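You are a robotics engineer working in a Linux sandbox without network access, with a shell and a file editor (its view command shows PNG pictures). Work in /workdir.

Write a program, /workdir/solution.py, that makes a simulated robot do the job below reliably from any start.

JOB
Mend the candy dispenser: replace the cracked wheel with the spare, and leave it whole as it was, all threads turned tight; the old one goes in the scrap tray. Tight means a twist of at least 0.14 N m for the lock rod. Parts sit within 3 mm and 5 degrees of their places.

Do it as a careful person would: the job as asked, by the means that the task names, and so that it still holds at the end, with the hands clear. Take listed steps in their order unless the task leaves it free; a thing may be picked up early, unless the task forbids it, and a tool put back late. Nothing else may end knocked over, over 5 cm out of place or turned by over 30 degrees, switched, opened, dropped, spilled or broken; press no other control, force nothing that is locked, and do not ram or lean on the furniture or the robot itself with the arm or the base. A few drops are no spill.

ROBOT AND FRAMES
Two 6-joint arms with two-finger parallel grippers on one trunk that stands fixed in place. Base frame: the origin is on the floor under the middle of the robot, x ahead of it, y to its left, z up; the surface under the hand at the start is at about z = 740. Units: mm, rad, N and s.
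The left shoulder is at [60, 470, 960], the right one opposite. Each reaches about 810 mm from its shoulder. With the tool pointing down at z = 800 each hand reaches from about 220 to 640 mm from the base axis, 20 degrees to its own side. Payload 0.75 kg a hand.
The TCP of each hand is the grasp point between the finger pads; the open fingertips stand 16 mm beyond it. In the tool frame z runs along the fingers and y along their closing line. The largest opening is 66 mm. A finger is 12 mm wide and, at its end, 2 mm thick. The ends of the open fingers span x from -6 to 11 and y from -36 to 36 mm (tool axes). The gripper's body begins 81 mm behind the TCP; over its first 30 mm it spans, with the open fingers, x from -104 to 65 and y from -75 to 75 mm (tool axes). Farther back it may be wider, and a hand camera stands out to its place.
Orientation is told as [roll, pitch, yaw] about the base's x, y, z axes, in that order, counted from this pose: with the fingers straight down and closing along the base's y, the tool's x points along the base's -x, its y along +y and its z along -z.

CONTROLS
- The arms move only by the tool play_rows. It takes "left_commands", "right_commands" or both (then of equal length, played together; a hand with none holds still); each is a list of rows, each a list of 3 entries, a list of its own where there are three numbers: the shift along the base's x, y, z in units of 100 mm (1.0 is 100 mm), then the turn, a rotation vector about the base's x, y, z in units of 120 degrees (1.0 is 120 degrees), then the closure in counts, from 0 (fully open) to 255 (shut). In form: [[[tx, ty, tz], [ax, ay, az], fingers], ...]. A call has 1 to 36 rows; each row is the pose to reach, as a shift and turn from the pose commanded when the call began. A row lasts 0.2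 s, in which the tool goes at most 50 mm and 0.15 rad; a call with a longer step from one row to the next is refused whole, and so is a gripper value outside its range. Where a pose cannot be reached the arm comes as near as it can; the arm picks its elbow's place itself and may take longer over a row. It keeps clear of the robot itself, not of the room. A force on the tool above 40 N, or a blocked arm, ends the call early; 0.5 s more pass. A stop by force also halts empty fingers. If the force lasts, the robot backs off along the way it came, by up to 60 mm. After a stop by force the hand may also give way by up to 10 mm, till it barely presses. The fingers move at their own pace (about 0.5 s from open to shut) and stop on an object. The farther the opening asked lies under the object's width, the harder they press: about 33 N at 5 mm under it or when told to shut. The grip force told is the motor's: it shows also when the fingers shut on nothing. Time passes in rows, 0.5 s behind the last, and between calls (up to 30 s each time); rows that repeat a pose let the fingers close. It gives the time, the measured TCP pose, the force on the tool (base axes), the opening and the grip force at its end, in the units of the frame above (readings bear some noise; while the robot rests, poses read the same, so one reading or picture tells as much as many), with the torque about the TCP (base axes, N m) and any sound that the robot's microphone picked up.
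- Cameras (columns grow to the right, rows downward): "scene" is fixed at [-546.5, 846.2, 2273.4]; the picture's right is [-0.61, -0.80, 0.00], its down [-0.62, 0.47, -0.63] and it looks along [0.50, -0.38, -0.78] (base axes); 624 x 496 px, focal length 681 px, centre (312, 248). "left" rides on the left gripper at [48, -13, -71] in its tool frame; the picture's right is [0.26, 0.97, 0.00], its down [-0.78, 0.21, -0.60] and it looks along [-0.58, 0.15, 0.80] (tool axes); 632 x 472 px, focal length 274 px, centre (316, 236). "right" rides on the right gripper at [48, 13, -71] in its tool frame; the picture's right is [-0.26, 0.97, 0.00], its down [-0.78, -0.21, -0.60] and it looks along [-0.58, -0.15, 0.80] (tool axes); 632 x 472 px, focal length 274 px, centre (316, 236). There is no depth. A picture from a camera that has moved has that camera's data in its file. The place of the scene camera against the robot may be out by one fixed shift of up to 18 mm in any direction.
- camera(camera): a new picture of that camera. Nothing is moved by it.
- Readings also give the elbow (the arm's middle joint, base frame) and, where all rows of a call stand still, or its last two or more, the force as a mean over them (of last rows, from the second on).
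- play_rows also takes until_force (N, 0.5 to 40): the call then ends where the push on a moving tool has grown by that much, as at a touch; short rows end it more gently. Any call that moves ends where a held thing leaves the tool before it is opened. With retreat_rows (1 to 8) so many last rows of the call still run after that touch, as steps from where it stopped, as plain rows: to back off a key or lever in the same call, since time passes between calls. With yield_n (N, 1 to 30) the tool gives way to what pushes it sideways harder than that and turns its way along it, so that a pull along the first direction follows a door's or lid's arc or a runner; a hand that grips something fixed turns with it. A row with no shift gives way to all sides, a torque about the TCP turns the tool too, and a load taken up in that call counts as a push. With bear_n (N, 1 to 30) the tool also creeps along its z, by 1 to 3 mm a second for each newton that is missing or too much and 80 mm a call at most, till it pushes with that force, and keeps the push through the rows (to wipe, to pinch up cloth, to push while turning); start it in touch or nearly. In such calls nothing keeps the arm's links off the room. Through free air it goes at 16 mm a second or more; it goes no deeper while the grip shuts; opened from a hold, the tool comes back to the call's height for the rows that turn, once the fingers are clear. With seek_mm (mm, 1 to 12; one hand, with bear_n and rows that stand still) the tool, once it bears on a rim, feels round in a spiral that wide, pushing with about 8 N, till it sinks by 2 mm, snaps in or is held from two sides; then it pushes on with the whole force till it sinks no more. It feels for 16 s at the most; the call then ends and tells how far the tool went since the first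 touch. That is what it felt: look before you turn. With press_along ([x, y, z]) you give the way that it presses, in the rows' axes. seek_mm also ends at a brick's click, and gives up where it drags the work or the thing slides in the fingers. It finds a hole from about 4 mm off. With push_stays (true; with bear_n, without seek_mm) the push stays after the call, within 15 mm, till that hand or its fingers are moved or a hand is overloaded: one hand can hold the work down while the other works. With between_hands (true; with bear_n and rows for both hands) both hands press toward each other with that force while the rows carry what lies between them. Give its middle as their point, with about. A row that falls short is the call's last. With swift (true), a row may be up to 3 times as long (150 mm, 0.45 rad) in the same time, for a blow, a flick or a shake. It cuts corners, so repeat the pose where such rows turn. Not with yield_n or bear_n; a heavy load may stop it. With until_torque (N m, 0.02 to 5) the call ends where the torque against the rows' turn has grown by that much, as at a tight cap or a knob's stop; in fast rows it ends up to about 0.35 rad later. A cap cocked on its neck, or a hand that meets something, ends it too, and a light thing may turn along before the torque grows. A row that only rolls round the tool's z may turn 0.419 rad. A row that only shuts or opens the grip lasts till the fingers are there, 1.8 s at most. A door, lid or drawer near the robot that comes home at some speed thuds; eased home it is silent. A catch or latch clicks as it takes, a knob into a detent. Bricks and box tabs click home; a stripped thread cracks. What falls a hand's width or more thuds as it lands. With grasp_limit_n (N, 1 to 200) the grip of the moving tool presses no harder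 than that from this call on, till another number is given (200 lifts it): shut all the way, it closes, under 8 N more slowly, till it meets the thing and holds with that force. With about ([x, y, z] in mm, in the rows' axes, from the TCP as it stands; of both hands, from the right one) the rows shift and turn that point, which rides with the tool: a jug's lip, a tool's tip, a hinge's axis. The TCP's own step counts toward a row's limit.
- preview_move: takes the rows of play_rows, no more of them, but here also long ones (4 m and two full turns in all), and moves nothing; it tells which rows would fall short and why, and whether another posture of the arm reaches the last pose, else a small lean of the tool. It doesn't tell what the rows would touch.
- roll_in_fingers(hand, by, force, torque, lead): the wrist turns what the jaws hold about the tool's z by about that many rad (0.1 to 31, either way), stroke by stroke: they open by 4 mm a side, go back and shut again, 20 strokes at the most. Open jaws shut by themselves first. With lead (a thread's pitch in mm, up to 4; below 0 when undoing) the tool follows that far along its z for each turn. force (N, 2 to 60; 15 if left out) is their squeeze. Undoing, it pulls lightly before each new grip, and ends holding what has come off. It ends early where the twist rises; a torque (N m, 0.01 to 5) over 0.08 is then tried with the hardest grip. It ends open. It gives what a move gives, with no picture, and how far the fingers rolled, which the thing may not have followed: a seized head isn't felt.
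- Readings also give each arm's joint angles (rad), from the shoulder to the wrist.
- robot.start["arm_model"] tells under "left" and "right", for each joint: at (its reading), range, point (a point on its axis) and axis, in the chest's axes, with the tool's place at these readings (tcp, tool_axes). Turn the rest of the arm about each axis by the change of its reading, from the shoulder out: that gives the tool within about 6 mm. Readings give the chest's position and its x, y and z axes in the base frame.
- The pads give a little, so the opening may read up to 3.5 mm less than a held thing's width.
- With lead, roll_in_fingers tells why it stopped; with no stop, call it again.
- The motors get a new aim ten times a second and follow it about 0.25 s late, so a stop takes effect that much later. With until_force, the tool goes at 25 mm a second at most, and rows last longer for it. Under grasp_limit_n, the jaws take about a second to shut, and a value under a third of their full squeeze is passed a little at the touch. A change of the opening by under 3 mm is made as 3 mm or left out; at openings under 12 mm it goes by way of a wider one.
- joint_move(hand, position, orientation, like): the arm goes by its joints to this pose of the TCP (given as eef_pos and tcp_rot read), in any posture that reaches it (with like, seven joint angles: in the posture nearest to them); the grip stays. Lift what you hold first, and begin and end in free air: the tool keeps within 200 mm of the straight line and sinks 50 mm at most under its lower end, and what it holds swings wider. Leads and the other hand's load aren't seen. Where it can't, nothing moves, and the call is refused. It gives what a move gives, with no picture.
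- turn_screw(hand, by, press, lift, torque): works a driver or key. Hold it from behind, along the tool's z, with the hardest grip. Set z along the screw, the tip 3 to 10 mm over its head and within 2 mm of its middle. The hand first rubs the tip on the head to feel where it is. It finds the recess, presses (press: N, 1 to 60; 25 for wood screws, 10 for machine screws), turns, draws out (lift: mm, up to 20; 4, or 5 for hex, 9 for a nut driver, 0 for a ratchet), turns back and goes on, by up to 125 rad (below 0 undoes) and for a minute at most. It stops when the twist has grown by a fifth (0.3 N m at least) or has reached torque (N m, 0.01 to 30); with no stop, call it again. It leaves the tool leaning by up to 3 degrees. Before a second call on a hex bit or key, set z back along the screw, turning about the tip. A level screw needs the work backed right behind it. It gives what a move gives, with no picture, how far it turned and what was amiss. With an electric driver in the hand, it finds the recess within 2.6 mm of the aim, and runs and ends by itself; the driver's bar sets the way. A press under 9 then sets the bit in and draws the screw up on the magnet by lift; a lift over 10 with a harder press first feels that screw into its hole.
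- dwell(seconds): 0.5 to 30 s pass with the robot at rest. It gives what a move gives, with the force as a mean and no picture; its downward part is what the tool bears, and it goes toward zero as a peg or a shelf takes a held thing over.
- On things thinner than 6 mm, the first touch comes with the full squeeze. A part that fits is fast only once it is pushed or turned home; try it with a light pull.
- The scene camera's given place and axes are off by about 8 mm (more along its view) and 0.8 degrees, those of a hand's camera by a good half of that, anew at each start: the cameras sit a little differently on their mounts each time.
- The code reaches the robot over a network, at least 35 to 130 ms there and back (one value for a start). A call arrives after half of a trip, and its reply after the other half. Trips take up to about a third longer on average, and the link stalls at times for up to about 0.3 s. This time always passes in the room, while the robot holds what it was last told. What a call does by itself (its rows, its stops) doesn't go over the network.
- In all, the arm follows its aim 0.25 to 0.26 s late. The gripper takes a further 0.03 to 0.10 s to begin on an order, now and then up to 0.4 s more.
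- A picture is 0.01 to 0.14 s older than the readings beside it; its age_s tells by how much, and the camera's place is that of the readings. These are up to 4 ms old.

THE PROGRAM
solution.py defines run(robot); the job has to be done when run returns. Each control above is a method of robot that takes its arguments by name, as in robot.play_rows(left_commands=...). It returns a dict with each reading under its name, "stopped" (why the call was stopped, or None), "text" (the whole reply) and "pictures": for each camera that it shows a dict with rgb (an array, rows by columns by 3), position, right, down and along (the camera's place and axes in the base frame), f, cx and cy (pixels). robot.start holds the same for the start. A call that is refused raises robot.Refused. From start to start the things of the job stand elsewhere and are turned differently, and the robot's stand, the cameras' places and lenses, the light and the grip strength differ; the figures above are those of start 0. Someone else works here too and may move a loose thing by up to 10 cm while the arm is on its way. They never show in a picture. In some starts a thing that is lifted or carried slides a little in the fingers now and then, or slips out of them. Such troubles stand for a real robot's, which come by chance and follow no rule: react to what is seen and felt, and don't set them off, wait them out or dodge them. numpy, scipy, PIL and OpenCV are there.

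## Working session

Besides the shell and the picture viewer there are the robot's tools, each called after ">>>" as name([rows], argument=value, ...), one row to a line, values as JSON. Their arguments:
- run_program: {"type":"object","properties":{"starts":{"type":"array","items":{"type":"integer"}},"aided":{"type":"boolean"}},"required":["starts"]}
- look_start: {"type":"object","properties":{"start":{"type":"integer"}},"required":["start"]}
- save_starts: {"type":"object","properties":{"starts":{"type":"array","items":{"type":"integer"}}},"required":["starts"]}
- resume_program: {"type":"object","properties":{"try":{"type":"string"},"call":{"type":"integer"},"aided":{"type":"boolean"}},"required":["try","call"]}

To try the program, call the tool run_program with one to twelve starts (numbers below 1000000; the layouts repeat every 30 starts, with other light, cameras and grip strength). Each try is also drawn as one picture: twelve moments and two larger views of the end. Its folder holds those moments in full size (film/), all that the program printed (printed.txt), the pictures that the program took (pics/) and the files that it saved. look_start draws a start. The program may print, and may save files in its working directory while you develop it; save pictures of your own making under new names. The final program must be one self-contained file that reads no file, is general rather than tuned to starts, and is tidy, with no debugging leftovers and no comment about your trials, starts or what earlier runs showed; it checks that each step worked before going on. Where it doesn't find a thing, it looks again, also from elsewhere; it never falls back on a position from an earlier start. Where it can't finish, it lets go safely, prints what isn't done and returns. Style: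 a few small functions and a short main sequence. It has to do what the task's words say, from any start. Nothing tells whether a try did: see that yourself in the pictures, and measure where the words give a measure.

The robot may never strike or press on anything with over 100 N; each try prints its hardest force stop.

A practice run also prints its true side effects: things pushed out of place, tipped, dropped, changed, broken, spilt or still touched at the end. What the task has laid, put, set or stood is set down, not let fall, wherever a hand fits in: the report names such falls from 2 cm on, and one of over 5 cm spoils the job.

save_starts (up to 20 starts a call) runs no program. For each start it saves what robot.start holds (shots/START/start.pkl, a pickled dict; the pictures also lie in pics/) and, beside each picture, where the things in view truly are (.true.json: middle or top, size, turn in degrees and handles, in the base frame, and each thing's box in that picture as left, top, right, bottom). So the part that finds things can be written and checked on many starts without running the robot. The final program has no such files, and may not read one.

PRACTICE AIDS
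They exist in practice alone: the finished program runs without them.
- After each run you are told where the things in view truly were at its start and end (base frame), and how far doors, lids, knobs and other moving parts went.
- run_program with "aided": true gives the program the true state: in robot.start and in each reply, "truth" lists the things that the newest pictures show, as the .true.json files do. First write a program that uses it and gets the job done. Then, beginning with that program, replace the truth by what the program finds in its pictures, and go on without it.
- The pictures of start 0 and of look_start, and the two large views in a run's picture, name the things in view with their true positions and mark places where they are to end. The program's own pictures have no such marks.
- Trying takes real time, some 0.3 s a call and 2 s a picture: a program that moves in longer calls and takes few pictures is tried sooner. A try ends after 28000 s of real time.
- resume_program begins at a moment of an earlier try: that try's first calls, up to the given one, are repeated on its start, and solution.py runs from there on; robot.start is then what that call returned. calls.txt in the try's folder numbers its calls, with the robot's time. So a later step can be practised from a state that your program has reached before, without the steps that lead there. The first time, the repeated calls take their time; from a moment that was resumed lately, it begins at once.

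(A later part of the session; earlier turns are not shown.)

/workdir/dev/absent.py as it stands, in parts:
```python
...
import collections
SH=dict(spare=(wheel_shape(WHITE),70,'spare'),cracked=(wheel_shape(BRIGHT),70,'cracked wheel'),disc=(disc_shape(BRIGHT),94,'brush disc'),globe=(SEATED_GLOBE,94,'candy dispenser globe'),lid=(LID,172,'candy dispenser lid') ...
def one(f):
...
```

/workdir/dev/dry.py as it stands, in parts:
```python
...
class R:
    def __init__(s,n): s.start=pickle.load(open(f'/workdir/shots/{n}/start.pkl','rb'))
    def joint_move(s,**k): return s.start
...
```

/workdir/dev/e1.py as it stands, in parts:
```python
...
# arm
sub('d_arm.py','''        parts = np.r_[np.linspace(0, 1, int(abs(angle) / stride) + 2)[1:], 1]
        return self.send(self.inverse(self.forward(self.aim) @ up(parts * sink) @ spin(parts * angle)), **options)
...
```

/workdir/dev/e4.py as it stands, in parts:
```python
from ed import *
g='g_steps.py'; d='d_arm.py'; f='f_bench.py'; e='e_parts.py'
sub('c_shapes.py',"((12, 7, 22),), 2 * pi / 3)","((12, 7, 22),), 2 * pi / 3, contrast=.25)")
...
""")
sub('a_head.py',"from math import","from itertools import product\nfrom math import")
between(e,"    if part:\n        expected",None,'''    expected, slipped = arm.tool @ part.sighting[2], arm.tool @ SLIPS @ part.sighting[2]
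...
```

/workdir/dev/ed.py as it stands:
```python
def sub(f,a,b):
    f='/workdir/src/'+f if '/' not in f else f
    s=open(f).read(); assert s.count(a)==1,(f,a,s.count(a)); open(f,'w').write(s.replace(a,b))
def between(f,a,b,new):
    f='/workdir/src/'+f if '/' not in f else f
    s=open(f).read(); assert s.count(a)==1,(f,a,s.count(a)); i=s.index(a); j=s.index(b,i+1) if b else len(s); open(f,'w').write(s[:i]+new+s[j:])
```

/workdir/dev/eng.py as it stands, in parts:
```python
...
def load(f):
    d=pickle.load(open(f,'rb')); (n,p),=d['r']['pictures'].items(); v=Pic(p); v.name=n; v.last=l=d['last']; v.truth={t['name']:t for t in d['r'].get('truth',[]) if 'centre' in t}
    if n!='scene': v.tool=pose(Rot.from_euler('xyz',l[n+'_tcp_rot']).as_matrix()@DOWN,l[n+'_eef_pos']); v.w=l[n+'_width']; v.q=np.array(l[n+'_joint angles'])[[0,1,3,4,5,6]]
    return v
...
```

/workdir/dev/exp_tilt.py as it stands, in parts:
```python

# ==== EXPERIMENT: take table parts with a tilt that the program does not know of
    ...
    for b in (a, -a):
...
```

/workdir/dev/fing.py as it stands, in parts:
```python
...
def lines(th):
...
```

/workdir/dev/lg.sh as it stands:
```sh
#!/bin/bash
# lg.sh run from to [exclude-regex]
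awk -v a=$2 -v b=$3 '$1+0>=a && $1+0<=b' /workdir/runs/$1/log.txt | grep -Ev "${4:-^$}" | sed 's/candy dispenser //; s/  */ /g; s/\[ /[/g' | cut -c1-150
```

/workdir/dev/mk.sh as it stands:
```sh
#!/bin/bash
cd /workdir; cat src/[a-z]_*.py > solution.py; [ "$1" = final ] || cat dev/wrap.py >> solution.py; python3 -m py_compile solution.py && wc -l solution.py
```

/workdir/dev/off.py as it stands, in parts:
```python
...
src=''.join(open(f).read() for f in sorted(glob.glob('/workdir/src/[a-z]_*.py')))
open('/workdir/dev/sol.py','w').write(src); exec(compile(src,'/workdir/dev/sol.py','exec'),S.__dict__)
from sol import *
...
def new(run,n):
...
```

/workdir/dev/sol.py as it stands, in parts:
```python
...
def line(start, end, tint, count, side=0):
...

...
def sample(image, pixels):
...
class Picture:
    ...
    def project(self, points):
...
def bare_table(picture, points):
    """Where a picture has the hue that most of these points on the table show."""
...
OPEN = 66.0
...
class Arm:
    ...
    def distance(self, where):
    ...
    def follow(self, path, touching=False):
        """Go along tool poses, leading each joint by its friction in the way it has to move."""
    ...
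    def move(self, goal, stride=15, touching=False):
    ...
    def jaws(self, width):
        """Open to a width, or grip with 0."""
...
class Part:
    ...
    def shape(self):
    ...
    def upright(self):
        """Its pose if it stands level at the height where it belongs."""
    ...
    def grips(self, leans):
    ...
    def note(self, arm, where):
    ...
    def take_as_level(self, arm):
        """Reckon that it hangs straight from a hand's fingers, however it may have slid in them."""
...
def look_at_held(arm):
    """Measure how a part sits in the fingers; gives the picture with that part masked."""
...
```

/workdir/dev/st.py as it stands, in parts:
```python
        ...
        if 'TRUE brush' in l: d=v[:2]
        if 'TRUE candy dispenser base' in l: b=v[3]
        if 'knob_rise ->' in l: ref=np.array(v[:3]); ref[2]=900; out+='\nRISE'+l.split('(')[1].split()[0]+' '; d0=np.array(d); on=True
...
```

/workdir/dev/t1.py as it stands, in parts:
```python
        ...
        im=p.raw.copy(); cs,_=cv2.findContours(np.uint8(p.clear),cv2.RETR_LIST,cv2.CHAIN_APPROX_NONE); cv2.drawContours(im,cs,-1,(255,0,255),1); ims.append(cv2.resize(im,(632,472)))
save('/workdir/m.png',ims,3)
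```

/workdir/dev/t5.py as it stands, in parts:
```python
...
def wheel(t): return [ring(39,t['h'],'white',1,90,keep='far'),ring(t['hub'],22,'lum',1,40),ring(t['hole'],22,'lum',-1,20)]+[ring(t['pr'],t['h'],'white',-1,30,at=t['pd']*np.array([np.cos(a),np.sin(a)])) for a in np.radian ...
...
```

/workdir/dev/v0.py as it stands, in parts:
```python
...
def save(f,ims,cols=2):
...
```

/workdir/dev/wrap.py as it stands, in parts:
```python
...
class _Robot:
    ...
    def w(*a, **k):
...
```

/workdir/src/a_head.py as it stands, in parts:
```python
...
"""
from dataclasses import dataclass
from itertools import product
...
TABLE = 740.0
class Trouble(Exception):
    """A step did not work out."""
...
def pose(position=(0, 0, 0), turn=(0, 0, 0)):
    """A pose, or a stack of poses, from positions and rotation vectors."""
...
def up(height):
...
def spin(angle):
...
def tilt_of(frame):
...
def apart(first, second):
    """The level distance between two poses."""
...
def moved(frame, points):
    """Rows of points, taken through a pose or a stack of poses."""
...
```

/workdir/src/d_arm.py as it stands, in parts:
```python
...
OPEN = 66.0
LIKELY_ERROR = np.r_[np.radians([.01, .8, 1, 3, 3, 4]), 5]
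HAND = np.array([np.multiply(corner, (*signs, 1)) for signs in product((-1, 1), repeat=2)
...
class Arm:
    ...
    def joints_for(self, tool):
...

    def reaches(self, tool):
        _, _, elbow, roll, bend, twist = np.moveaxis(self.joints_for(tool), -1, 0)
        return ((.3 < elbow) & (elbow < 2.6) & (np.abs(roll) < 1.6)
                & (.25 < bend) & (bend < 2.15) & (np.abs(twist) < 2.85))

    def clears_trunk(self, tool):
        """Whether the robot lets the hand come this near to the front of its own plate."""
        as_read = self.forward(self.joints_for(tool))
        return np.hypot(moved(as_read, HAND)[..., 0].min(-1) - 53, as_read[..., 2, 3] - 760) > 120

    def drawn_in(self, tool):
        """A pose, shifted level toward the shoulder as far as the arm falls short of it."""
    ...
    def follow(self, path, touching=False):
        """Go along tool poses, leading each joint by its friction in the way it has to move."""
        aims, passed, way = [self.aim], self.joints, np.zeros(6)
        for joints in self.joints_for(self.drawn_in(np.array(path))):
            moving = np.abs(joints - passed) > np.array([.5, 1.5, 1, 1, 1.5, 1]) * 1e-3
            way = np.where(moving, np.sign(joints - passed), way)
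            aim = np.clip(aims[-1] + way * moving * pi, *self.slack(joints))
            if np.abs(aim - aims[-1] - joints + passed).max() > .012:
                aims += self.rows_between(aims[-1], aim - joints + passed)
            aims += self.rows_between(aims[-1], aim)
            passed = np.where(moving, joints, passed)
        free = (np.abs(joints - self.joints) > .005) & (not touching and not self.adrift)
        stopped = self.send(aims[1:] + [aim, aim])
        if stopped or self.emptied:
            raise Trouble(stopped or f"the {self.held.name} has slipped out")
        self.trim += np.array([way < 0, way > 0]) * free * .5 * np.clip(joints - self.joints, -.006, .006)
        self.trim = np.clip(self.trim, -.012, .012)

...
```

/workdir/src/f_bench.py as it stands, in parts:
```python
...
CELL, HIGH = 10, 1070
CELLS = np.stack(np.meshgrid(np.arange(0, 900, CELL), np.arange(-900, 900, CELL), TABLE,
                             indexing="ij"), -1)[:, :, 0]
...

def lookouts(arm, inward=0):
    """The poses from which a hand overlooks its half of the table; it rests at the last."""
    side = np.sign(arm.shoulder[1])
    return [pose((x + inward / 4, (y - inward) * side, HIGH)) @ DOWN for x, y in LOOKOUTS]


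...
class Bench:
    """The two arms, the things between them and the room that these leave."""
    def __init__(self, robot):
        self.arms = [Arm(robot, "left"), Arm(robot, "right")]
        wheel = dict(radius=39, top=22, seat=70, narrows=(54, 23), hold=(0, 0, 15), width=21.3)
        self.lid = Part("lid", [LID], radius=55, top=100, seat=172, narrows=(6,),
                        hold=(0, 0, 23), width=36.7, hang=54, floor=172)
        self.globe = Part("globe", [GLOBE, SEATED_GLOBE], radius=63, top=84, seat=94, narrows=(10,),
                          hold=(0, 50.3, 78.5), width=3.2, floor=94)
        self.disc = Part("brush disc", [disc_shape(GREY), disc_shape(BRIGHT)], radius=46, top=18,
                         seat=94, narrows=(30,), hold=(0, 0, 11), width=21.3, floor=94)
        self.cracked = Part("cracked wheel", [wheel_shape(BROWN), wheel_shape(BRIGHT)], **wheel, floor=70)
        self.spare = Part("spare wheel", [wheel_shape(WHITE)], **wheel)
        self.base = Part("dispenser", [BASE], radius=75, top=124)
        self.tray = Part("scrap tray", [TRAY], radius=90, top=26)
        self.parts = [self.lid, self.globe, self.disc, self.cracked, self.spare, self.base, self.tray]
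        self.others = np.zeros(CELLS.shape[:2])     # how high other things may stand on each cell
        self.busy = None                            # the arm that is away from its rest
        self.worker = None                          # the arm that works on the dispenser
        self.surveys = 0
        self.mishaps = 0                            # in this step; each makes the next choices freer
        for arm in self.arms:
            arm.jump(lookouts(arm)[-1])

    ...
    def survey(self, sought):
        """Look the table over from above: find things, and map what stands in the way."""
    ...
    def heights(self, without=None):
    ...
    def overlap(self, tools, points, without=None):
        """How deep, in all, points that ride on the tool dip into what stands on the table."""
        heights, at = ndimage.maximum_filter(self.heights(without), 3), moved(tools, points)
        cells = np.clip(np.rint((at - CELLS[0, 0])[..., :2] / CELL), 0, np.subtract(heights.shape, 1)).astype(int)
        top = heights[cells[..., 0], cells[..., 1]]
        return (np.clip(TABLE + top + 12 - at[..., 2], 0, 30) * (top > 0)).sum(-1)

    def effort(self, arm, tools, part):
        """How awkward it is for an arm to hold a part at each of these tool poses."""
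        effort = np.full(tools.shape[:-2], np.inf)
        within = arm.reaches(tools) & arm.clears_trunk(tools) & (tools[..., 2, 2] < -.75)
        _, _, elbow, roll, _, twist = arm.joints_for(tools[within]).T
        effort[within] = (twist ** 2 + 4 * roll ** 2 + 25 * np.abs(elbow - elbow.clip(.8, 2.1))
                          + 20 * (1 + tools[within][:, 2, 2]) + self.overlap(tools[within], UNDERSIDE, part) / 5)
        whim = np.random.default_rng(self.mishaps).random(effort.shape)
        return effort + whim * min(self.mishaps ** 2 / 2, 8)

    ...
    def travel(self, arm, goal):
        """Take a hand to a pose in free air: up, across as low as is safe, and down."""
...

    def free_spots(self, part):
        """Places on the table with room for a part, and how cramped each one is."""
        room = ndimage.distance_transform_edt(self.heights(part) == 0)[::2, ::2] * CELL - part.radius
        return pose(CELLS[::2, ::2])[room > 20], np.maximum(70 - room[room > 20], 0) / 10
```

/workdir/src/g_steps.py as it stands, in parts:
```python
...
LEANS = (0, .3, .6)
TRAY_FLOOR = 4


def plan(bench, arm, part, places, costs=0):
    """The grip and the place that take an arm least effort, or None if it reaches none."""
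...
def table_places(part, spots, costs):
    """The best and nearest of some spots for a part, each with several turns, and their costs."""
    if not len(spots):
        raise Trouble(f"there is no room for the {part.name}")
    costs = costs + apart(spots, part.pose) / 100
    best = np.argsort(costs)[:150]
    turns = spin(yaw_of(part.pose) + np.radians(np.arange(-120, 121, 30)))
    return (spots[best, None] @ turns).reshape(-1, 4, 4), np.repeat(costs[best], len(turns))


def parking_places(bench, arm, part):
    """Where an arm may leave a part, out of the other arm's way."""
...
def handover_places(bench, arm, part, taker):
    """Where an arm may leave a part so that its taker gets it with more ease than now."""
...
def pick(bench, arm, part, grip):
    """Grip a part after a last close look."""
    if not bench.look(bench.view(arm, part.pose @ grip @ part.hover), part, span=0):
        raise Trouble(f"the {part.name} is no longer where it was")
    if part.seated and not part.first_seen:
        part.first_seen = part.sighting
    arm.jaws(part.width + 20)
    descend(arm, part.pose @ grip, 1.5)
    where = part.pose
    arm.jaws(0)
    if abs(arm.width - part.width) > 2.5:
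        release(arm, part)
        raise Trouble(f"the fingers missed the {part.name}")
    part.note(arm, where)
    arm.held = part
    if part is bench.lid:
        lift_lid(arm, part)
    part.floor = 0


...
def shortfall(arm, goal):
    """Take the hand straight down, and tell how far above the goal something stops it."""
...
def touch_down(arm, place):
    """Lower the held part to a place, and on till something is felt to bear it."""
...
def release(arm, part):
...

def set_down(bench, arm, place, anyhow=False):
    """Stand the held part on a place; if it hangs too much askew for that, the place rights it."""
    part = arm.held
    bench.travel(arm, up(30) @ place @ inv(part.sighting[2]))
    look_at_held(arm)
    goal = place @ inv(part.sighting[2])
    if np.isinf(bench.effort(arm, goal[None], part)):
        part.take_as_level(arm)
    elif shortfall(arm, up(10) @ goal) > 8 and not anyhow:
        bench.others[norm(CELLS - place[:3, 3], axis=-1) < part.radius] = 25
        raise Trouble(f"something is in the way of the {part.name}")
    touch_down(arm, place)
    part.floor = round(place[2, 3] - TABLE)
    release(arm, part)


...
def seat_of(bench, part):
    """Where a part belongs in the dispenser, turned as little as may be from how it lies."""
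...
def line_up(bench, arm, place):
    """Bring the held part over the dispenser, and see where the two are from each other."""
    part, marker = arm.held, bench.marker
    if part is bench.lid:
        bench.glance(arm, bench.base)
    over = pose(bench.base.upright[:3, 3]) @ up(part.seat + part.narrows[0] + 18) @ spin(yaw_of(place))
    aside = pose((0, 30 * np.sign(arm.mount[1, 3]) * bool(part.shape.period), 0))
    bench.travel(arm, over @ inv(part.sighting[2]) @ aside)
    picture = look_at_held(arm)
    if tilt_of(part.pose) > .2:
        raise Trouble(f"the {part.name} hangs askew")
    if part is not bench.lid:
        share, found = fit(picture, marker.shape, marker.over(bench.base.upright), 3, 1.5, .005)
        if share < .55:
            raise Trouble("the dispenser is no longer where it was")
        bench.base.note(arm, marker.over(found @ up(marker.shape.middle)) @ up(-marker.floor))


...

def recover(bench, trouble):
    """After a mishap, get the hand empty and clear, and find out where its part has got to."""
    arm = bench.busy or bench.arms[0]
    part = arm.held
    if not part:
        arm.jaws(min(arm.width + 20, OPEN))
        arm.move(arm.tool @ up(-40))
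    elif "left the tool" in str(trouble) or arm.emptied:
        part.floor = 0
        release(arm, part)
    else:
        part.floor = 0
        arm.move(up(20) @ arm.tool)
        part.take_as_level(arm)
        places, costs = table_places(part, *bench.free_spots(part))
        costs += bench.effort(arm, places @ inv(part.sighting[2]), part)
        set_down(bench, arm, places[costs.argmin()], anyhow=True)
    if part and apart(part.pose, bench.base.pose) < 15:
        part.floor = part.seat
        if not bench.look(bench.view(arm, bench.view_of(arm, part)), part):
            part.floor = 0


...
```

```bash
cd /workdir; python3 -c "
import pickle; s=pickle.load(open('shots/0/start.pkl','rb')); print(s['arm_model']['left']['range'])"
cat > /tmp/e3.py <<'EOF'
import sys; sys.path.insert(0,'/workdir/dev')
from ed import *
sub('f_bench.py',''' & (tools[..., 2, 2] < -.75)''','')
between('g_steps.py','def set_down(','    release(arm, part)\n\n\ndef set_aside','''def set_down(bench, arm, place, anyhow=False):
    """Stand the held part on a place; if it hangs much askew, on the lower side of its rim."""
    part, surface = arm.held, place[2, 3]
    bench.travel(arm, up(30) @ place @ inv(part.sighting[2]))
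    look_at_held(arm)
    if tilt_of(part.pose) > ASKEW:
        place = up(surface + part.radius * np.sin(tilt_of(part.pose)) - part.pose[2, 3]) @ part.pose
    if shortfall(arm, up(10) @ place @ inv(part.sighting[2])) > 8 and not anyhow:
        bench.others[norm(CELLS - place[:3, 3], axis=-1) < part.radius] = 25
        raise Trouble(f"something is in the way of the {part.name}")
    touch_down(arm, place)
    part.floor = round(surface - TABLE)
''')
sub('g_steps.py','tilt_of(part.pose) > .2:','tilt_of(part.pose) > ASKEW:')
sub('g_steps.py','''TRAY_FLOOR = 4
''','''ASKEW = .2                      # the tilt of a held part that the hand still makes up for
TRAY_FLOOR = 4
''')
between('g_steps.py','def recover(','    if part and apart(part.pose, bench.base.pose) < 15','''def recover(bench, trouble):
    """After a mishap, get the hand empty and clear, and find out where its part has got to."""
    arm = bench.busy or bench.arms[0]
    part = arm.held
    if not part:
        arm.jaws(min(arm.width + 20, OPEN))
        with suppress(Trouble):
            arm.move(arm.tool @ up(-40))
        return
    part.floor = 0
    if "left the tool" in str(trouble) or arm.emptied:
        release(arm, part)
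    else:
        with suppress(Trouble):
            arm.move(up(20) @ arm.tool)
        part.take_as_level(arm)
        places, costs = table_places(part, *bench.free_spots(part))
        costs += bench.effort(arm, places @ inv(part.sighting[2]), part)
        set_down(bench, arm, places[costs.argmin()], anyhow=True)
''')
sub('g_steps.py','if part and apart(part.pose, bench.base.pose) < 15','if apart(part.pose, bench.base.pose) < 15')
sub('a_head.py','from dataclasses','from contextlib import suppress\nfrom dataclasses')
sub('g_steps.py','''    costs = costs + apart(spots, part.pose) / 100
''','')
sub('g_steps.py','The best and nearest of some spots','The best of some spots')
between('f_bench.py','    def free_spots(',None,'''    def free_spots(self, part):
        """Places on the table with room for a part; they cost if cramped, far, or behind other things."""
        room = ndimage.distance_transform_edt(self.heights(part) == 0) * CELL - part.radius
        spots = CELLS[::2, ::2][room[::2, ::2] > 20]
        on_way = on_cells(room, np.linspace(part.upright[:3, 3], spots, 30))
        way = apart(pose(spots), part.pose) * (1 + 4 * (on_way < 0).mean(0))
        return pose(spots), np.maximum(70 - on_way[-1], 0) / 10 + way / 100


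''')
sub('f_bench.py','''        heights, at = ndimage.maximum_filter(self.heights(without), 3), moved(tools, points)
        cells = np.clip(np.rint((at - CELLS[0, 0])[..., :2] / CELL), 0, np.subtract(heights.shape, 1)).astype(int)
        top = heights[cells[..., 0], cells[..., 1]]
''','''        at = moved(tools, points)
        top = on_cells(ndimage.maximum_filter(self.heights(without), 3), at)
''')
sub('f_bench.py','''def lookouts(''','''def on_cells(values, points):
    """What a map of the table holds under each of some points."""
    cells = np.moveaxis((points - CELLS[0, 0])[..., :2] / CELL, -1, 0)
    return ndimage.map_coordinates(values, cells, order=0, mode="nearest")


def lookouts(''')
EOF
python3 /tmp/e3.py
cat > dev/dry2.py <<'EOF'
# planning dry run with the maps of real surveys
from off import *
import os,re
class R:
    def __init__(s,n): s.start=pickle.load(open(f'/workdir/shots/{n}/start.pkl','rb'))
    def joint_move(s,**k): return s.start
runs={}
for d in sorted(glob.glob('/workdir/runs/03[5-9]_start*')+glob.glob('/workdir/runs/04[12]_start*')):
    if os.path.exists(d+'/p030.pk'): runs[int(d.split('start')[1])%30]=os.path.basename(d)
ims=[]
for n,run in sorted(runs.items()):
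    b=Bench(R(n)); L,Rr=b.arms; T=pickle.load(open(f'/workdir/runs/{run}/p011.pk','rb'))['truth']
    for p,k in ((b.base,'candy dispenser lid'),(b.spare,'spare'),(b.tray,'scrap tray'),(b.cracked,'candy dispenser lid'),(b.lid,'candy dispenser lid'),(b.globe,'candy dispenser lid'),(b.disc,'candy dispenser lid')):
        p.note(L,pose((*T[k][:2],TABLE+p.floor))@spin(radians(T[k][3])))
    b.cracked.first_seen=b.spare.first_seen=b.cracked.sighting
    f=f'/tmp/others{n}.npy'
    if not os.path.exists(f):
        it=iter(range(12)); b.view=lambda *a: new(run,next(it)); b.survey([]); np.save(f,b.others)
    b.others=np.load(f); b.worker=L; ta=Rr; lines=[]; out=f'{n}'
    def put(p,w):
        global out
        way=np.linspace(p.pose[:2,3],w[1][:2,3],50); over=[q.name for q in b.parts if q is not p and q is not b.base and not q.seated and q.sighting and norm(way-q.pose[:2,3],axis=1).min()<q.radius+p.radius-15]
        lines.append((p.pose,w[1],p.radius)); p.floor=0; p.note(L,w[1]); out+=f' {p.name[:5]}{w[1][:2,3].astype(int)}'+(str(over) if over else '')+('~' if w[0][2,2]>-.99 else '')
    for p in (b.lid,b.globe,b.disc): put(p,plan(b,L,p,*parking_places(b,L,p)))
    put(b.cracked,plan(b,L,b.cracked,*handover_places(b,L,b.cracked,ta)))
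    if not plan(b,ta,b.cracked,b.tray.upright@up(4)@spin(np.radians(np.arange(0,360,15)))): out+=' NOTRAY'
    im=cv2.applyColorMap(np.uint8(np.minimum(b.heights()*1.0+60*(b.heights()>0),255)),cv2.COLORMAP_BONE); im=cv2.resize(im,None,fx=2,fy=2,interpolation=0)
    b.cracked.sighting=None; places=seat_of(b,b.spare)@spin(np.arange(3)*2*pi/3)
    if not plan(b,L,b.spare,places):
        g=b.spare.pose@b.spare.grips(LEANS); giver=min(b.arms,key=lambda a:b.effort(a,g,b.spare).min())
        put(b.spare,plan(b,giver,b.spare,*handover_places(b,giver,b.spare,L))); out+=' '+str(bool(plan(b,L,b.spare,places)))
    px=lambda W:(int((W[1,3]+900)/5),int(W[0,3]/5))
    for (a,c,r),col in zip(lines,[(255,0,0),(0,255,255),(255,255,0),(160,100,0),(255,255,255)]): cv2.line(im,px(a),px(c),col); cv2.circle(im,px(c),int(r/5),col)
    im=np.ascontiguousarray(im[10:170,90:350]); cv2.putText(im,str(n),(3,15),0,.5,(255,0,0)); ims.append(im); print(re.sub(' +',' ',out))
save('/workdir/m.png',ims,6)
EOF
cd dev; time python3 dry2.py
```

```text
[[-3.05433, 3.05433], [-1.81514, 1.22173], [0.0, 0.0], [0.03491, 3.10669], [-3.05433, 3.05433], [-1.8326, 2.19911], [-3.05433, 3.05433]]
0 lid[360 400] globe[480 120] brush[300 640]['lid'] crack[340 40]
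1 lid[600 320]~ globe[400 340] brush[520 480] crack[300 120]
2 lid[480 240]~ globe[300 300] brush[400 460]['lid'] crack[300 -40] spare[280 0]~ True
3 lid[320 300] globe[500 260] brush[520 460]['lid'] crack[380 -20]
4 lid[360 380] globe[540 340] brush[540 180] crack[380 20]
5 lid[460 360] globe[340 260] brush[640 560] crack[320 40] spare[340 40]~ True
6 lid[460 420] globe[320 400] brush[560 280] crack[420 60]
7 lid[540 280] globe[340 340] brush[480 460] crack[300 0] spare[300 0]~ True
8 lid[440 320] globe[280 300] brush[540 240] crack[360 -20]
9 lid[340 300] globe[480 420] brush[340 540]['lid'] crack[320 -20] spare[300 20]~ True
10 lid[360 380] globe[460 620]['lid'] brush[280 280] crack[320 -20]
11 lid[400 380] globe[520 280] brush[580 540]['globe'] crack[420 20]
12 lid[420 540] globe[560 200] brush[340 180] crack[320 -20]['brush disc']
13 lid[480 340] globe[300 380] brush[520 180] crack[340 0] spare[300 0] True
14 lid[420 380] globe[300 580] brush[460 660]['lid'] crack[280 -40]
15 lid[520 300] globe[320 320] brush[440 460] crack[280 40]
16 lid[380 300] globe[520 440]['lid'] brush[360 540]['lid'] crack[300 -60]
17 lid[520 440] globe[360 540] brush[320 380] crack[340 120]
18 lid[320 320] globe[480 580] brush[480 320] crack[280 20]
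19 lid[400 420] globe[520 160] brush[300 660] crack[300 60] spare[320 20] True
20 lid[360 400] globe[540 580] brush[480 460] crack[380 20]
21 lid[480 260] globe[320 360] brush[480 480]['lid'] crack[360 -40]
22 lid[400 420] globe[520 320] brush[560 560]['lid', 'globe'] crack[320 -20] spare[320 20]~ True
23 lid[460 300] globe[300 300] brush[380 460]['lid', 'globe'] crack[380 -20] spare[300 -20] True
24 lid[500 320] globe[320 340] brush[560 180] crack[380 -20]
25 lid[520 180] globe[340 500] brush[400 100] crack[280 -40]['spare wheel']
26 lid[500 200] globe[400 480] brush[280 680] crack[280 40]['spare wheel']
27 lid[400 280] globe[260 300] brush[500 140] crack[320 -60]
28 lid[440 540] globe[580 220] brush[420 160] crack[320 60]['brush disc']
29 lid[380 260]~ globe[340 480]['lid'] brush[560 520]['lid'] crack[280 160] spare[280 140]~ True
real	0m44.846s
user	0m42.187s
sys	0m2.118s
```

View /workdir/m.png

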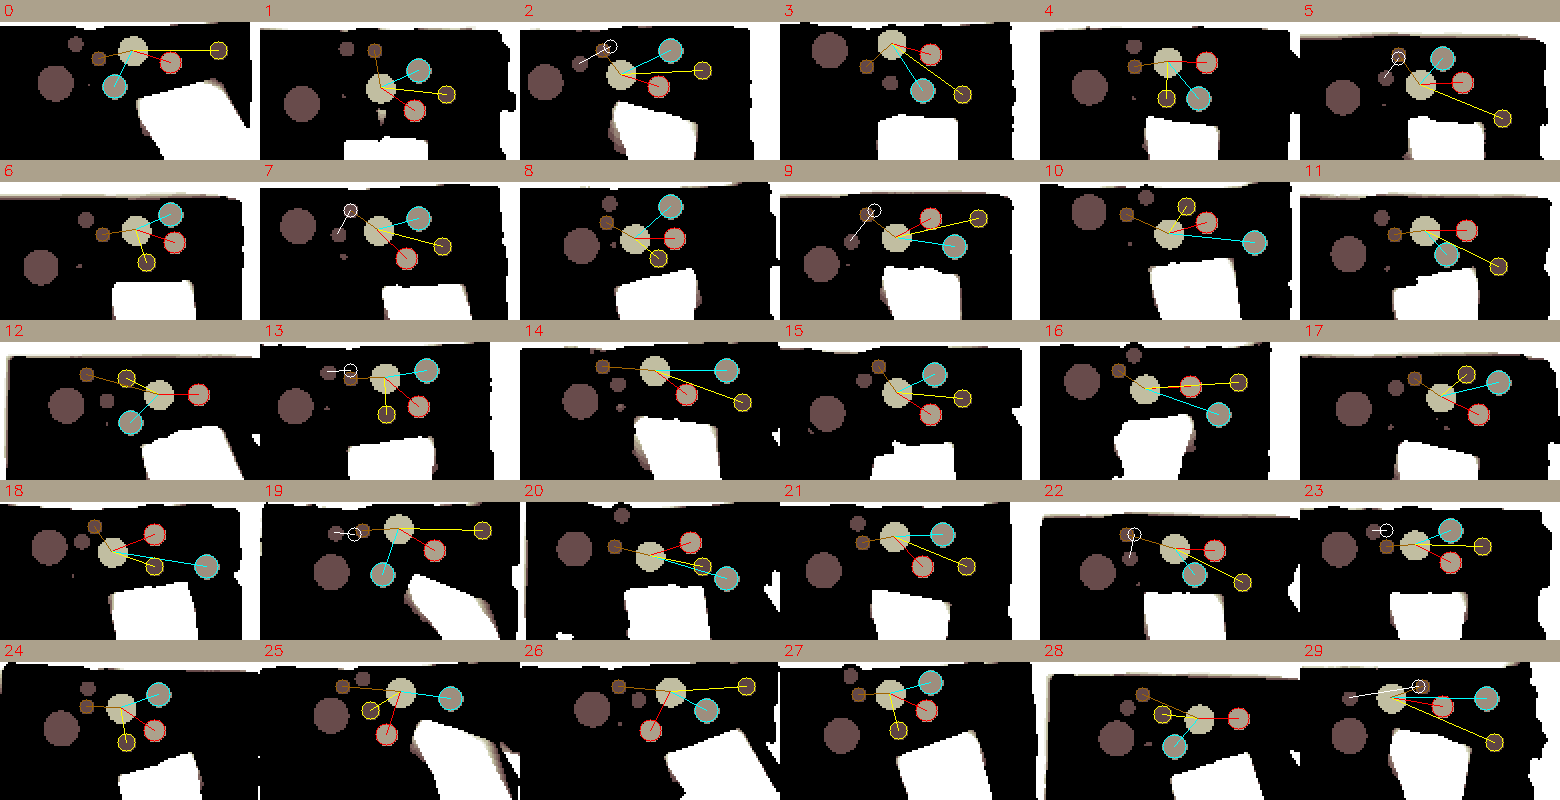

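```bash
cd /workdir; cat > /tmp/e4.py <<'EOF'
import sys; sys.path.insert(0,'/workdir/dev')
from ed import *
between('g_steps.py','def parking_places(','\n\n\ndef handover_places','''def parking_places(bench, arm, part):
    """Where an arm may leave a part, out of the way of the other arm and of the parts that follow."""
    other, = set(bench.arms) - {arm}
    spots, costs = bench.free_spots(part)
    far_enough = 115 * sum(each.seated for each in bench.parts)
    too_near = np.array([800 - other.distance(spots), far_enough - apart(spots, bench.base.pose)])
    return table_places(part, spots, costs + too_near.clip(0).sum(0) / 20)''')
EOF
python3 /tmp/e4.py; cd dev; python3 dry2.py | grep -E "\['|NOTRAY|False"
```

```text
Traceback (most recent call last):
  File "/workdir/dev/dry2.py", line 24, in <module>
    for p in (b.lid,b.globe,b.disc): put(p,plan(b,L,p,*parking_places(b,L,p)))
                                     ~~~^^^^^^^^^^^^^^^^^^^^^^^^^^^^^^^^^^^^^^
  File "/workdir/dev/dry2.py", line 22, in put
    way=np.linspace(p.pose[:2,3],w[1][:2,3],50); over=[q.name for q in b.parts if q is not p and q is not b.base and not q.seated and q.sighting and norm(way-q.pose[:2,3],axis=1).min()<q.radius+p.radius-15]
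                                 ~^^^
TypeError: 'NoneType' object is not subscriptable
```

View /workdir/m.png

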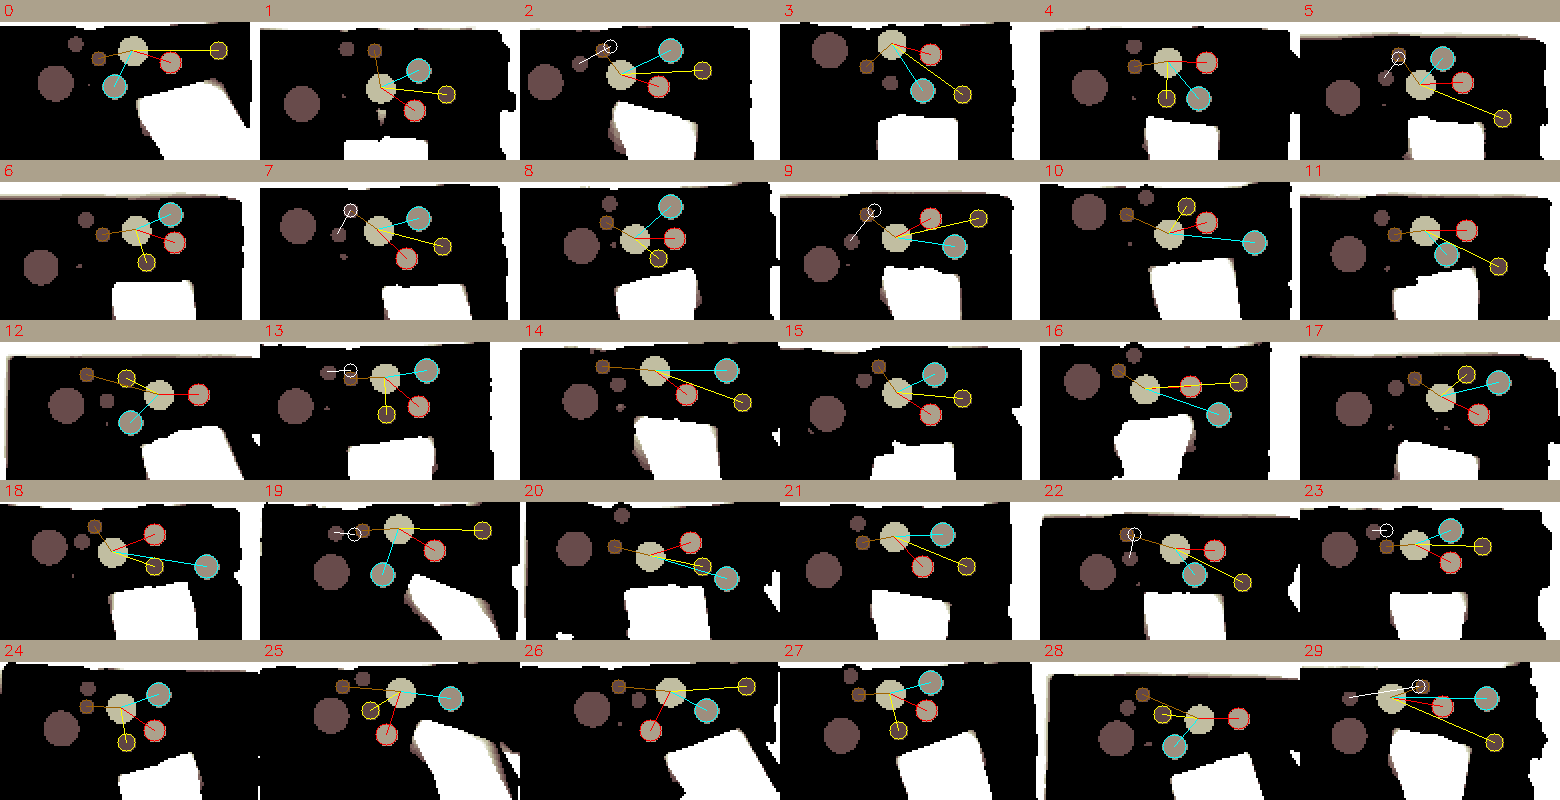

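```bash
cd /workdir; cat > /tmp/e4.py <<'EOF'
import sys; sys.path.insert(0,'/workdir/dev')
from ed import *
between('g_steps.py','    far_enough = ','\n\n\ndef handover_places','''    far_enough = 105 * sum(each.seated for each in bench.parts)
    faults = np.array([arm.distance(spots) - 480, 800 - other.distance(spots),
                       far_enough - apart(spots, bench.base.pose)])
    return table_places(part, spots, costs + faults.clip(0).sum(0) / 20)''')
EOF
python3 /tmp/e4.py; cd dev; python3 dry2.py | grep -E "\['|NOTRAY|False"; python3 -c "
import cv2; i=cv2.imread('/workdir/m.png'); cv2.imwrite('/workdir/m.png',cv2.resize(i,None,fx=.8,fy=.8,interpolation=3))"
```

```text
26 lid[300 720] globe[380 540] brush[500 240] crack[280 40]['spare wheel']
```

View /workdir/m.png

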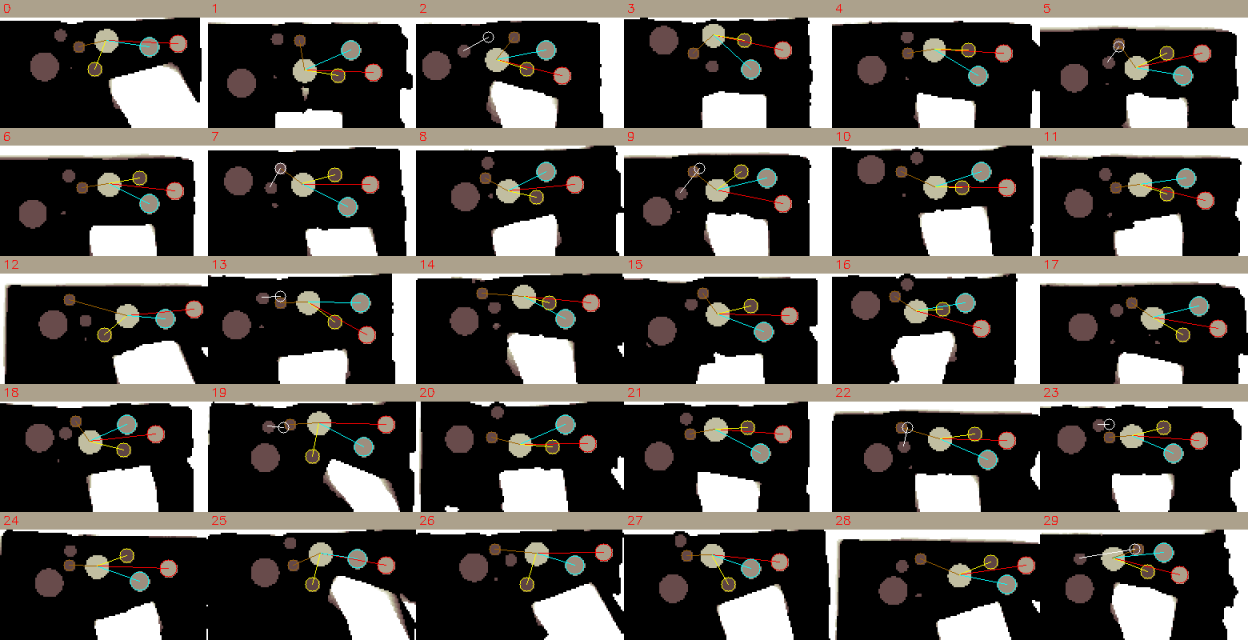

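```bash
cd /workdir; cat > /tmp/e5.py <<'EOF'
import sys; sys.path.insert(0,'/workdir/dev')
from ed import *
between('d_arm.py','    def reaches(','\n    def clears_trunk','''    def reaches(self, tool):
        joints = self.joints_for(tool)
        return (joints == joints.clip(*HANDY_RANGE)).all(-1)
''')
sub('d_arm.py','''LIKELY_ERROR = np''','''FULL_RANGE = (-3, -1.6, 0, -3, -1.8, -3.03), (3, 1.41, 2.9, 3, 2.18, 3.03)
HANDY_RANGE = (-3, -1.6, .3, -1.6, .25, -2.85), (3, 1.36, 2.6, 1.6, 2.15, 2.85)
LIKELY_ERROR = np''')
sub('d_arm.py','self.joints_for(self.drawn_in(np.array(path))):','self.joints_for(self.drawn_in(np.array(path))).clip(*FULL_RANGE):')
EOF
python3 /tmp/e5.py
dev/mk.sh; cat dev/exp_tilt.py >> solution.py; cd dev; python3 dry2.py | grep -E "\['|NOTRAY|False"; cd ..; python3 dev/st.py 042_start1 | cut -c1-170 | tail -24;  grep -h "TRUE candy dispenser base" runs/042_start1/log.txt | tr -s ' ' | sed 's/TRUE candy dispenser base//' | tr '\n' ';'
```

```text
1364 solution.py
26 lid[300 720] globe[380 540] brush[500 240] crack[280 40]['spare wheel']
== 042_start1

RISE0.00  [0,0,63 -1,0,64 m0.05 B0,0,-80] [0,0,63 -2,0,64 m0.01 B0,0,-80] [-1,0,64 -1,1,64 m0.08 B0,0,-80] [-1,0,65 -2,1,66 m0.06 B0,1,-80] [-2,0,64 -1,1,65 m0.05 B0,1,-8
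RISE5.73 
RISE5.80  [0,0,67 0,0,66 m.07 B0,0,-80] [1,-1,67 2,1,66 m.08 B1,0,-80] [1,-1,63 1,0,62 m.03 B1,0,-80] [2,-2,62 2,0,61 m.04 B1,0,-80] [2,-3,63 4,1,63 m.05 B1,0,-80] [3,-2,
RISE0.00 
 1 1.7  [477. 149. 802. -81. 0.]; 38 99.4  [476. 149. 802. -80. 0.]; 50 123.7  [476. 148. 802. -80. 0.]; 53 128.9  [476. 149. 802. -80. 0.]; 60 142.2  [477. 149. 802. -80. 0.];359 760.1  [478. 149. 802. -81. 0.];363 764.2  [478. 150. 802. -81. 0.];364 765.2  [478. 150. 803. -82. 1.];365 766.3  [479. 150. 803. -82. 1.];369 770.5  [479. 150. 803. -83. 1.];378 780.0  [479. 150. 802. -83. 1.];381 783.0  [479. 151. 802. -83. 0.];388 793.3  [480. 151. 802. -83. 0.];389 794.1  [479. 151. 802. -83. 0.];390 795.1  [480. 151. 802. -83. 0.];394 799.4  [480. 151. 802. -84. 0.];398 803.5  [480. 152. 802. -84. 0.];401 806.6  [481. 152. 802. -85. 0.];405 810.8  [481. 152. 802. -85. 1.];406 811.8  [482. 153. 802. -86. 1.];407 812.8  [482. 153. 802. -87. 1.];411 817.4  [482. 154. 802. -87. 0.];
```

```bash
cd /workdir; ls runs/042_start1/film runs/042_start1 | grep -v "^p[0-9]" | tr '\n' ' '; python3 -c "
import cv2; i=cv2.imread('runs/042_start1/film.png'); print(i.shape); h=i.shape[0]; cv2.imwrite('m.png',i[int(h*.56):])"; dev/lg.sh 042_start1 352 412 "TRUE (spare|brush|globe|lid|lock)|PIC|fit" | cut -c1-100 | awk 'NR<26 || NR>58'
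```

```text
runs/042_start1: calls.txt film film.png fits.pk log.txt pics printed.txt solution.py  runs/042_start1/film: 00_0s.png 01_28s.png 02_69s.png 03_99s.png 04_145s.png 05_187s.png 06_267s.png 07_334s.png 08_469s.png 09_583s.png 10_765s.png 11_843s.png (1000, 1280, 3)
352 752.7 twist 0.04 at -2.642 mz 0.02 w 30.4 [487.6 137.3 962.3][0.1 -0.3]y114.1
353 753.8 twist 0.06 at -2.590 mz 0.06 w 30.4 [487.5 137.2 962.3][0.1 -0.3]y111.1
354 754.8 twist 0.08 at -2.503 mz 0.11 w 30.4 [487.2 137.1 962.2][-0.1 -0.3]y106.1
355 755.9 twist 0.12 at -2.390 mz 0.06 w 30.4 [486.9 137. 962.6][-0. -0.2]y99.6
356 757.0 TRUE lid [488. 150. 926. -81. 0.]
356 757.0 twist 0.16 at -2.231 mz 0.05 w 30.4 [486.7 136.8 962.6][-0.1 -0.3]y90.4
357 758.0 twist 0.16 at -2.065 mz 0.05 w 30.4 [486.4 137.1 962.4][-0.2 -0.2]y80.9
358 759.0 TRUE globe [488. 150. 876. -78. 0.]
358 759.0 TRUE lid [489. 150. 926. -82. 0.]
358 759.0 twist 0.16 at -1.911 mz 0.09 w 30.4 [486.3 136.9 962.4][-0.3 -0.2]y72.1
359 760.1 TRUE base [478. 149. 802. -81. 0.]
359 760.1 twist 0.16 at -1.745 mz 0.09 w 30.4 [486.3 137. 962.3][-0.3 -0.1]y62.6
360 761.1 TRUE globe [489. 151. 876. -78. 0.]
360 761.1 twist 0.16 at -1.589 mz 0.05 w 30.4 [486. 137.2 962.3][-0.2 -0.2]y53.7
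361 762.1 TRUE globe [489. 150. 876. -78. 0.]
361 762.1 twist 0.16 at -1.425 mz 0.07 w 30.4 [486. 137.3 962.4][-0.3 -0.2]y44.3
362 763.2 TRUE globe [489. 150. 876. -79. 0.]
362 763.2 TRUE lid [490. 150. 926. -82. 0.]
362 763.2 twist 0.16 at -1.270 mz 0.06 w 30.4 [486.1 137.6 962.3][-0.3 -0.1]y35.4
363 764.2 TRUE base [478. 150. 802. -81. 0.]
363 764.2 twist 0.16 at -1.111 mz 0.1 w 30.4 [485.9 137.8 962.2][-0.2 -0.1]y26.3
364 765.2 TRUE base [478. 150. 803. -82. 1.]
364 765.2 TRUE globe [490. 150. 876. -79. 1.]
364 765.2 TRUE lid [490. 150. 926. -83. 1.]
364 765.2 twist 0.16 at -0.950 mz 0.12 w 30.4 [486. 138. 962.3][-0.1 -0. ]y17.1
382 784.1 twist 0.16 at 1.929 mz 0.08 w 30.4 [490.7 141.2 961.6][0.2 0.1]y-147.4
383 785.1 twist 0.16 at 2.090 mz 0.07 w 30.4 [491. 141.3 961.4][0.3 -0.1]y-156.6
384 786.2 TRUE globe [490. 152. 876. -80. 0.]
384 786.2 twist 0.16 at 2.252 mz 0.05 w 30.4 [491. 141.1 961.4][0.3 -0. ]y-165.9
385 787.2 TRUE lid [491. 152. 926. -84. 0.]
385 787.2 twist 0.16 at 2.411 mz 0.06 w 30.4 [491.1 141. 961.2][0.3 -0.1]y-175.0
386 788.6 jaws 48.5 48.4 [490.7 139.4 960.4][0.3 -0.3]y-175.1 F3
387 791.9 twist -4.71 at -2.298 mz -0.03 w 48.4 [490.8 140.2 962.3][0.3 -0.1]y94.7
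388 793.3 TRUE base [480. 151. 802. -83. 0.]
388 793.3 TRUE globe [491. 152. 876. -80. 0.]
388 793.3 TRUE lid [492. 152. 926. -84. 0.]
388 793.3 jaws 0 30.4 [490.3 139.7 962.3][0.2 -0.2]y94.9 F11
389 794.1 TRUE base [479. 151. 802. -83. 0.]
389 794.1 TRUE lid [491. 152. 926. -84. 0.]
390 795.1 TRUE base [480. 151. 802. -83. 0.]
390 795.1 twist 0.04 at -2.264 mz 0.03 w 30.4 [489.6 139.5 962.1][-0.1 -0.1]y92.7
391 796.2 twist 0.06 at -2.212 mz 0.05 w 30.4 [489.5 139.5 962. ][-0.1 -0.1]y89.7
392 797.3 TRUE globe [491. 152. 876. -81. 0.]
392 797.3 twist 0.08 at -2.126 mz 0.1 w 30.4 [489.5 139.6 962. ][-0.1 -0.1]y84.8
393 798.4 TRUE lid [492. 152. 926. -84. 0.]
393 798.4 twist 0.12 at -2.007 mz -0.01 w 30.4 [489.5 139.4 962.1][-0.2 -0.1]y78.0
394 799.4 TRUE base [480. 151. 802. -84. 0.]
394 799.4 TRUE lid [491. 152. 926. -85. 0.]
394 799.4 twist 0.16 at -1.851 mz 0.09 w 30.4 [488.9 139.8 961.7][-0.2 -0. ]y69.0
395 800.4 twist 0.16 at -1.687 mz 0.02 w 30.4 [488.8 139.8 961.7][-0.3 -0.1]y59.7
396 801.5 twist 0.16 at -1.528 mz 0.06 w 30.4 [488.8 139.9 961.8][-0.3 0. ]y50.6
397 802.5 TRUE lid [492. 152. 926. -85. 0.]
397 802.5 twist 0.16 at -1.372 mz 0.05 w 30.4 [488.8 140.1 961.7][-0.3 0. ]y41.6
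398 803.5 TRUE base [480. 152. 802. -84. 0.]
398 803.5 twist 0.16 at -1.209 mz 0.1 w 30.4 [488.7 140.3 961.7][-0.2 -0. ]y32.3
399 804.5 twist 0.16 at -1.050 mz 0.02 w 30.4 [488.9 140.5 961.8][-0.2 0.1]y23.2
400 805.6 TRUE globe [492. 152. 876. -82. 0.]
400 805.6 twist 0.16 at -0.889 mz 0.08 w 30.4 [488.8 140.7 961.8][-0.2 0. ]y14.0
401 806.6 TRUE base [481. 152. 802. -85. 0.]
401 806.6 TRUE lid [492. 152. 926. -86. 0.]
401 806.6 twist 0.16 at -0.733 mz 0.07 w 30.4 [489. 140.9 961.9][-0.2 0.2]y5.1
402 807.6 twist 0.16 at -0.570 mz 0.04 w 30.4 [489. 141. 962.][-0.2 0.1]y-4.2
403 808.7 twist 0.16 at -0.412 mz 0.08 w 30.4 [489.1 141.3 962. ][-0.2 0.2]y-13.3
404 809.7 TRUE lid [493. 152. 926. -86. 0.]
404 809.7 twist 0.16 at -0.253 mz 0.02 w 30.4 [489.3 141.2 962. ][-0.2 0.2]y-22.4
405 810.8 TRUE base [481. 152. 802. -85. 1.]
405 810.8 TRUE globe [492. 152. 876. -83. 1.]
405 810.8 TRUE lid [493. 152. 926. -87. 1.]
405 810.8 twist 0.16 at -0.094 mz 0.1 w 30.4 [489.4 141.2 961.9][-0.3 0.3]y-31.5
406 811.8 TRUE base [482. 153. 802. -86. 1.]
406 811.8 TRUE globe [493. 152. 876. -83. 1.]
406 811.8 twist 0.16 at 0.059 mz 0.14 w 30.4 [490.3 141.5 962. ][-0.2 0.3]y-40.3
407 812.8 TRUE base [482. 153. 802. -87. 1.]
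407 812.8 TRUE globe [493. 153. 876. -84. 1.]
407 812.8 TRUE lid [494. 152. 926. -88. 1.]
407 812.8 twist 0.16 at 0.219 mz 0.33 w 30.4 [490.8 141.8 961.9][-0. 0.3]y-49.4
408 813.9 twist 0.04 at 0.255 mz 0.33 w 30.4 [490.7 142. 961.8][-0.1 0.3]y-51.4
409 814.9 twist 0.04 at 0.292 mz 0.32 w 30.4 [490.7 142. 961.8][-0. 0.2]y-53.5
410 815.9 twist 0.04 at 0.321 mz 0.52 w 30.4 [490.9 142.2 961.8][-0. 0.3]y-55.2
411 817.4 TRUE base [482. 154. 802. -87. 0.]
411 817.4 TRUE globe [493. 155. 876. -84. 0.]
411 817.4 TRUE lid [493. 156. 926. -88. 0.]
411 817.4 jaws 48.5 48.4 [490.9 140. 960.7][0.2 0. ]y-55.6 F8
412 819.4 twist -2.36 at -2.030 mz -0.04 w 48.4 [490.8 140.5 963.9][0.1 0.2]y79.3
```

View /workdir/m.png

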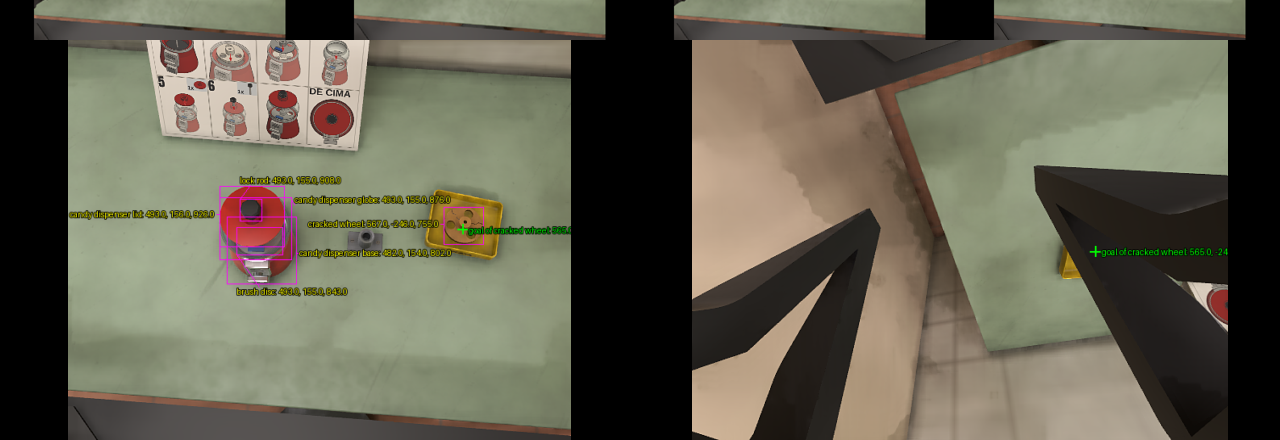

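```bash
cd /workdir/dev; cat > stand.py <<'EOF'
from off import *
ims=[]
for run in ('042_start1','042_start2','042_start3','041_start20'):
    for n in (1,2,7,8):
        p=new(run,n); X,Y=np.meshgrid(np.arange(700,150,-2.),np.arange(350,-350,-2.),indexing='ij'); P=np.stack([X,Y,0*X+740],-1)
        u=p.project(moved(inv(p.camera),P)); im=np.uint8(sample(np.float32(p.raw),u)); t=sample(np.float32(bare_table(p,CELLS[22:60,55:150])),u)>.5
        im[cv2.Canny(np.uint8(t)*255,50,100)>0]=(0,0,255); im[::50]=im[:,25::50]=0; ims.append(im)
save('/workdir/m.png',ims,4)
EOF
python3 stand.py
```

```text
(no output)
```

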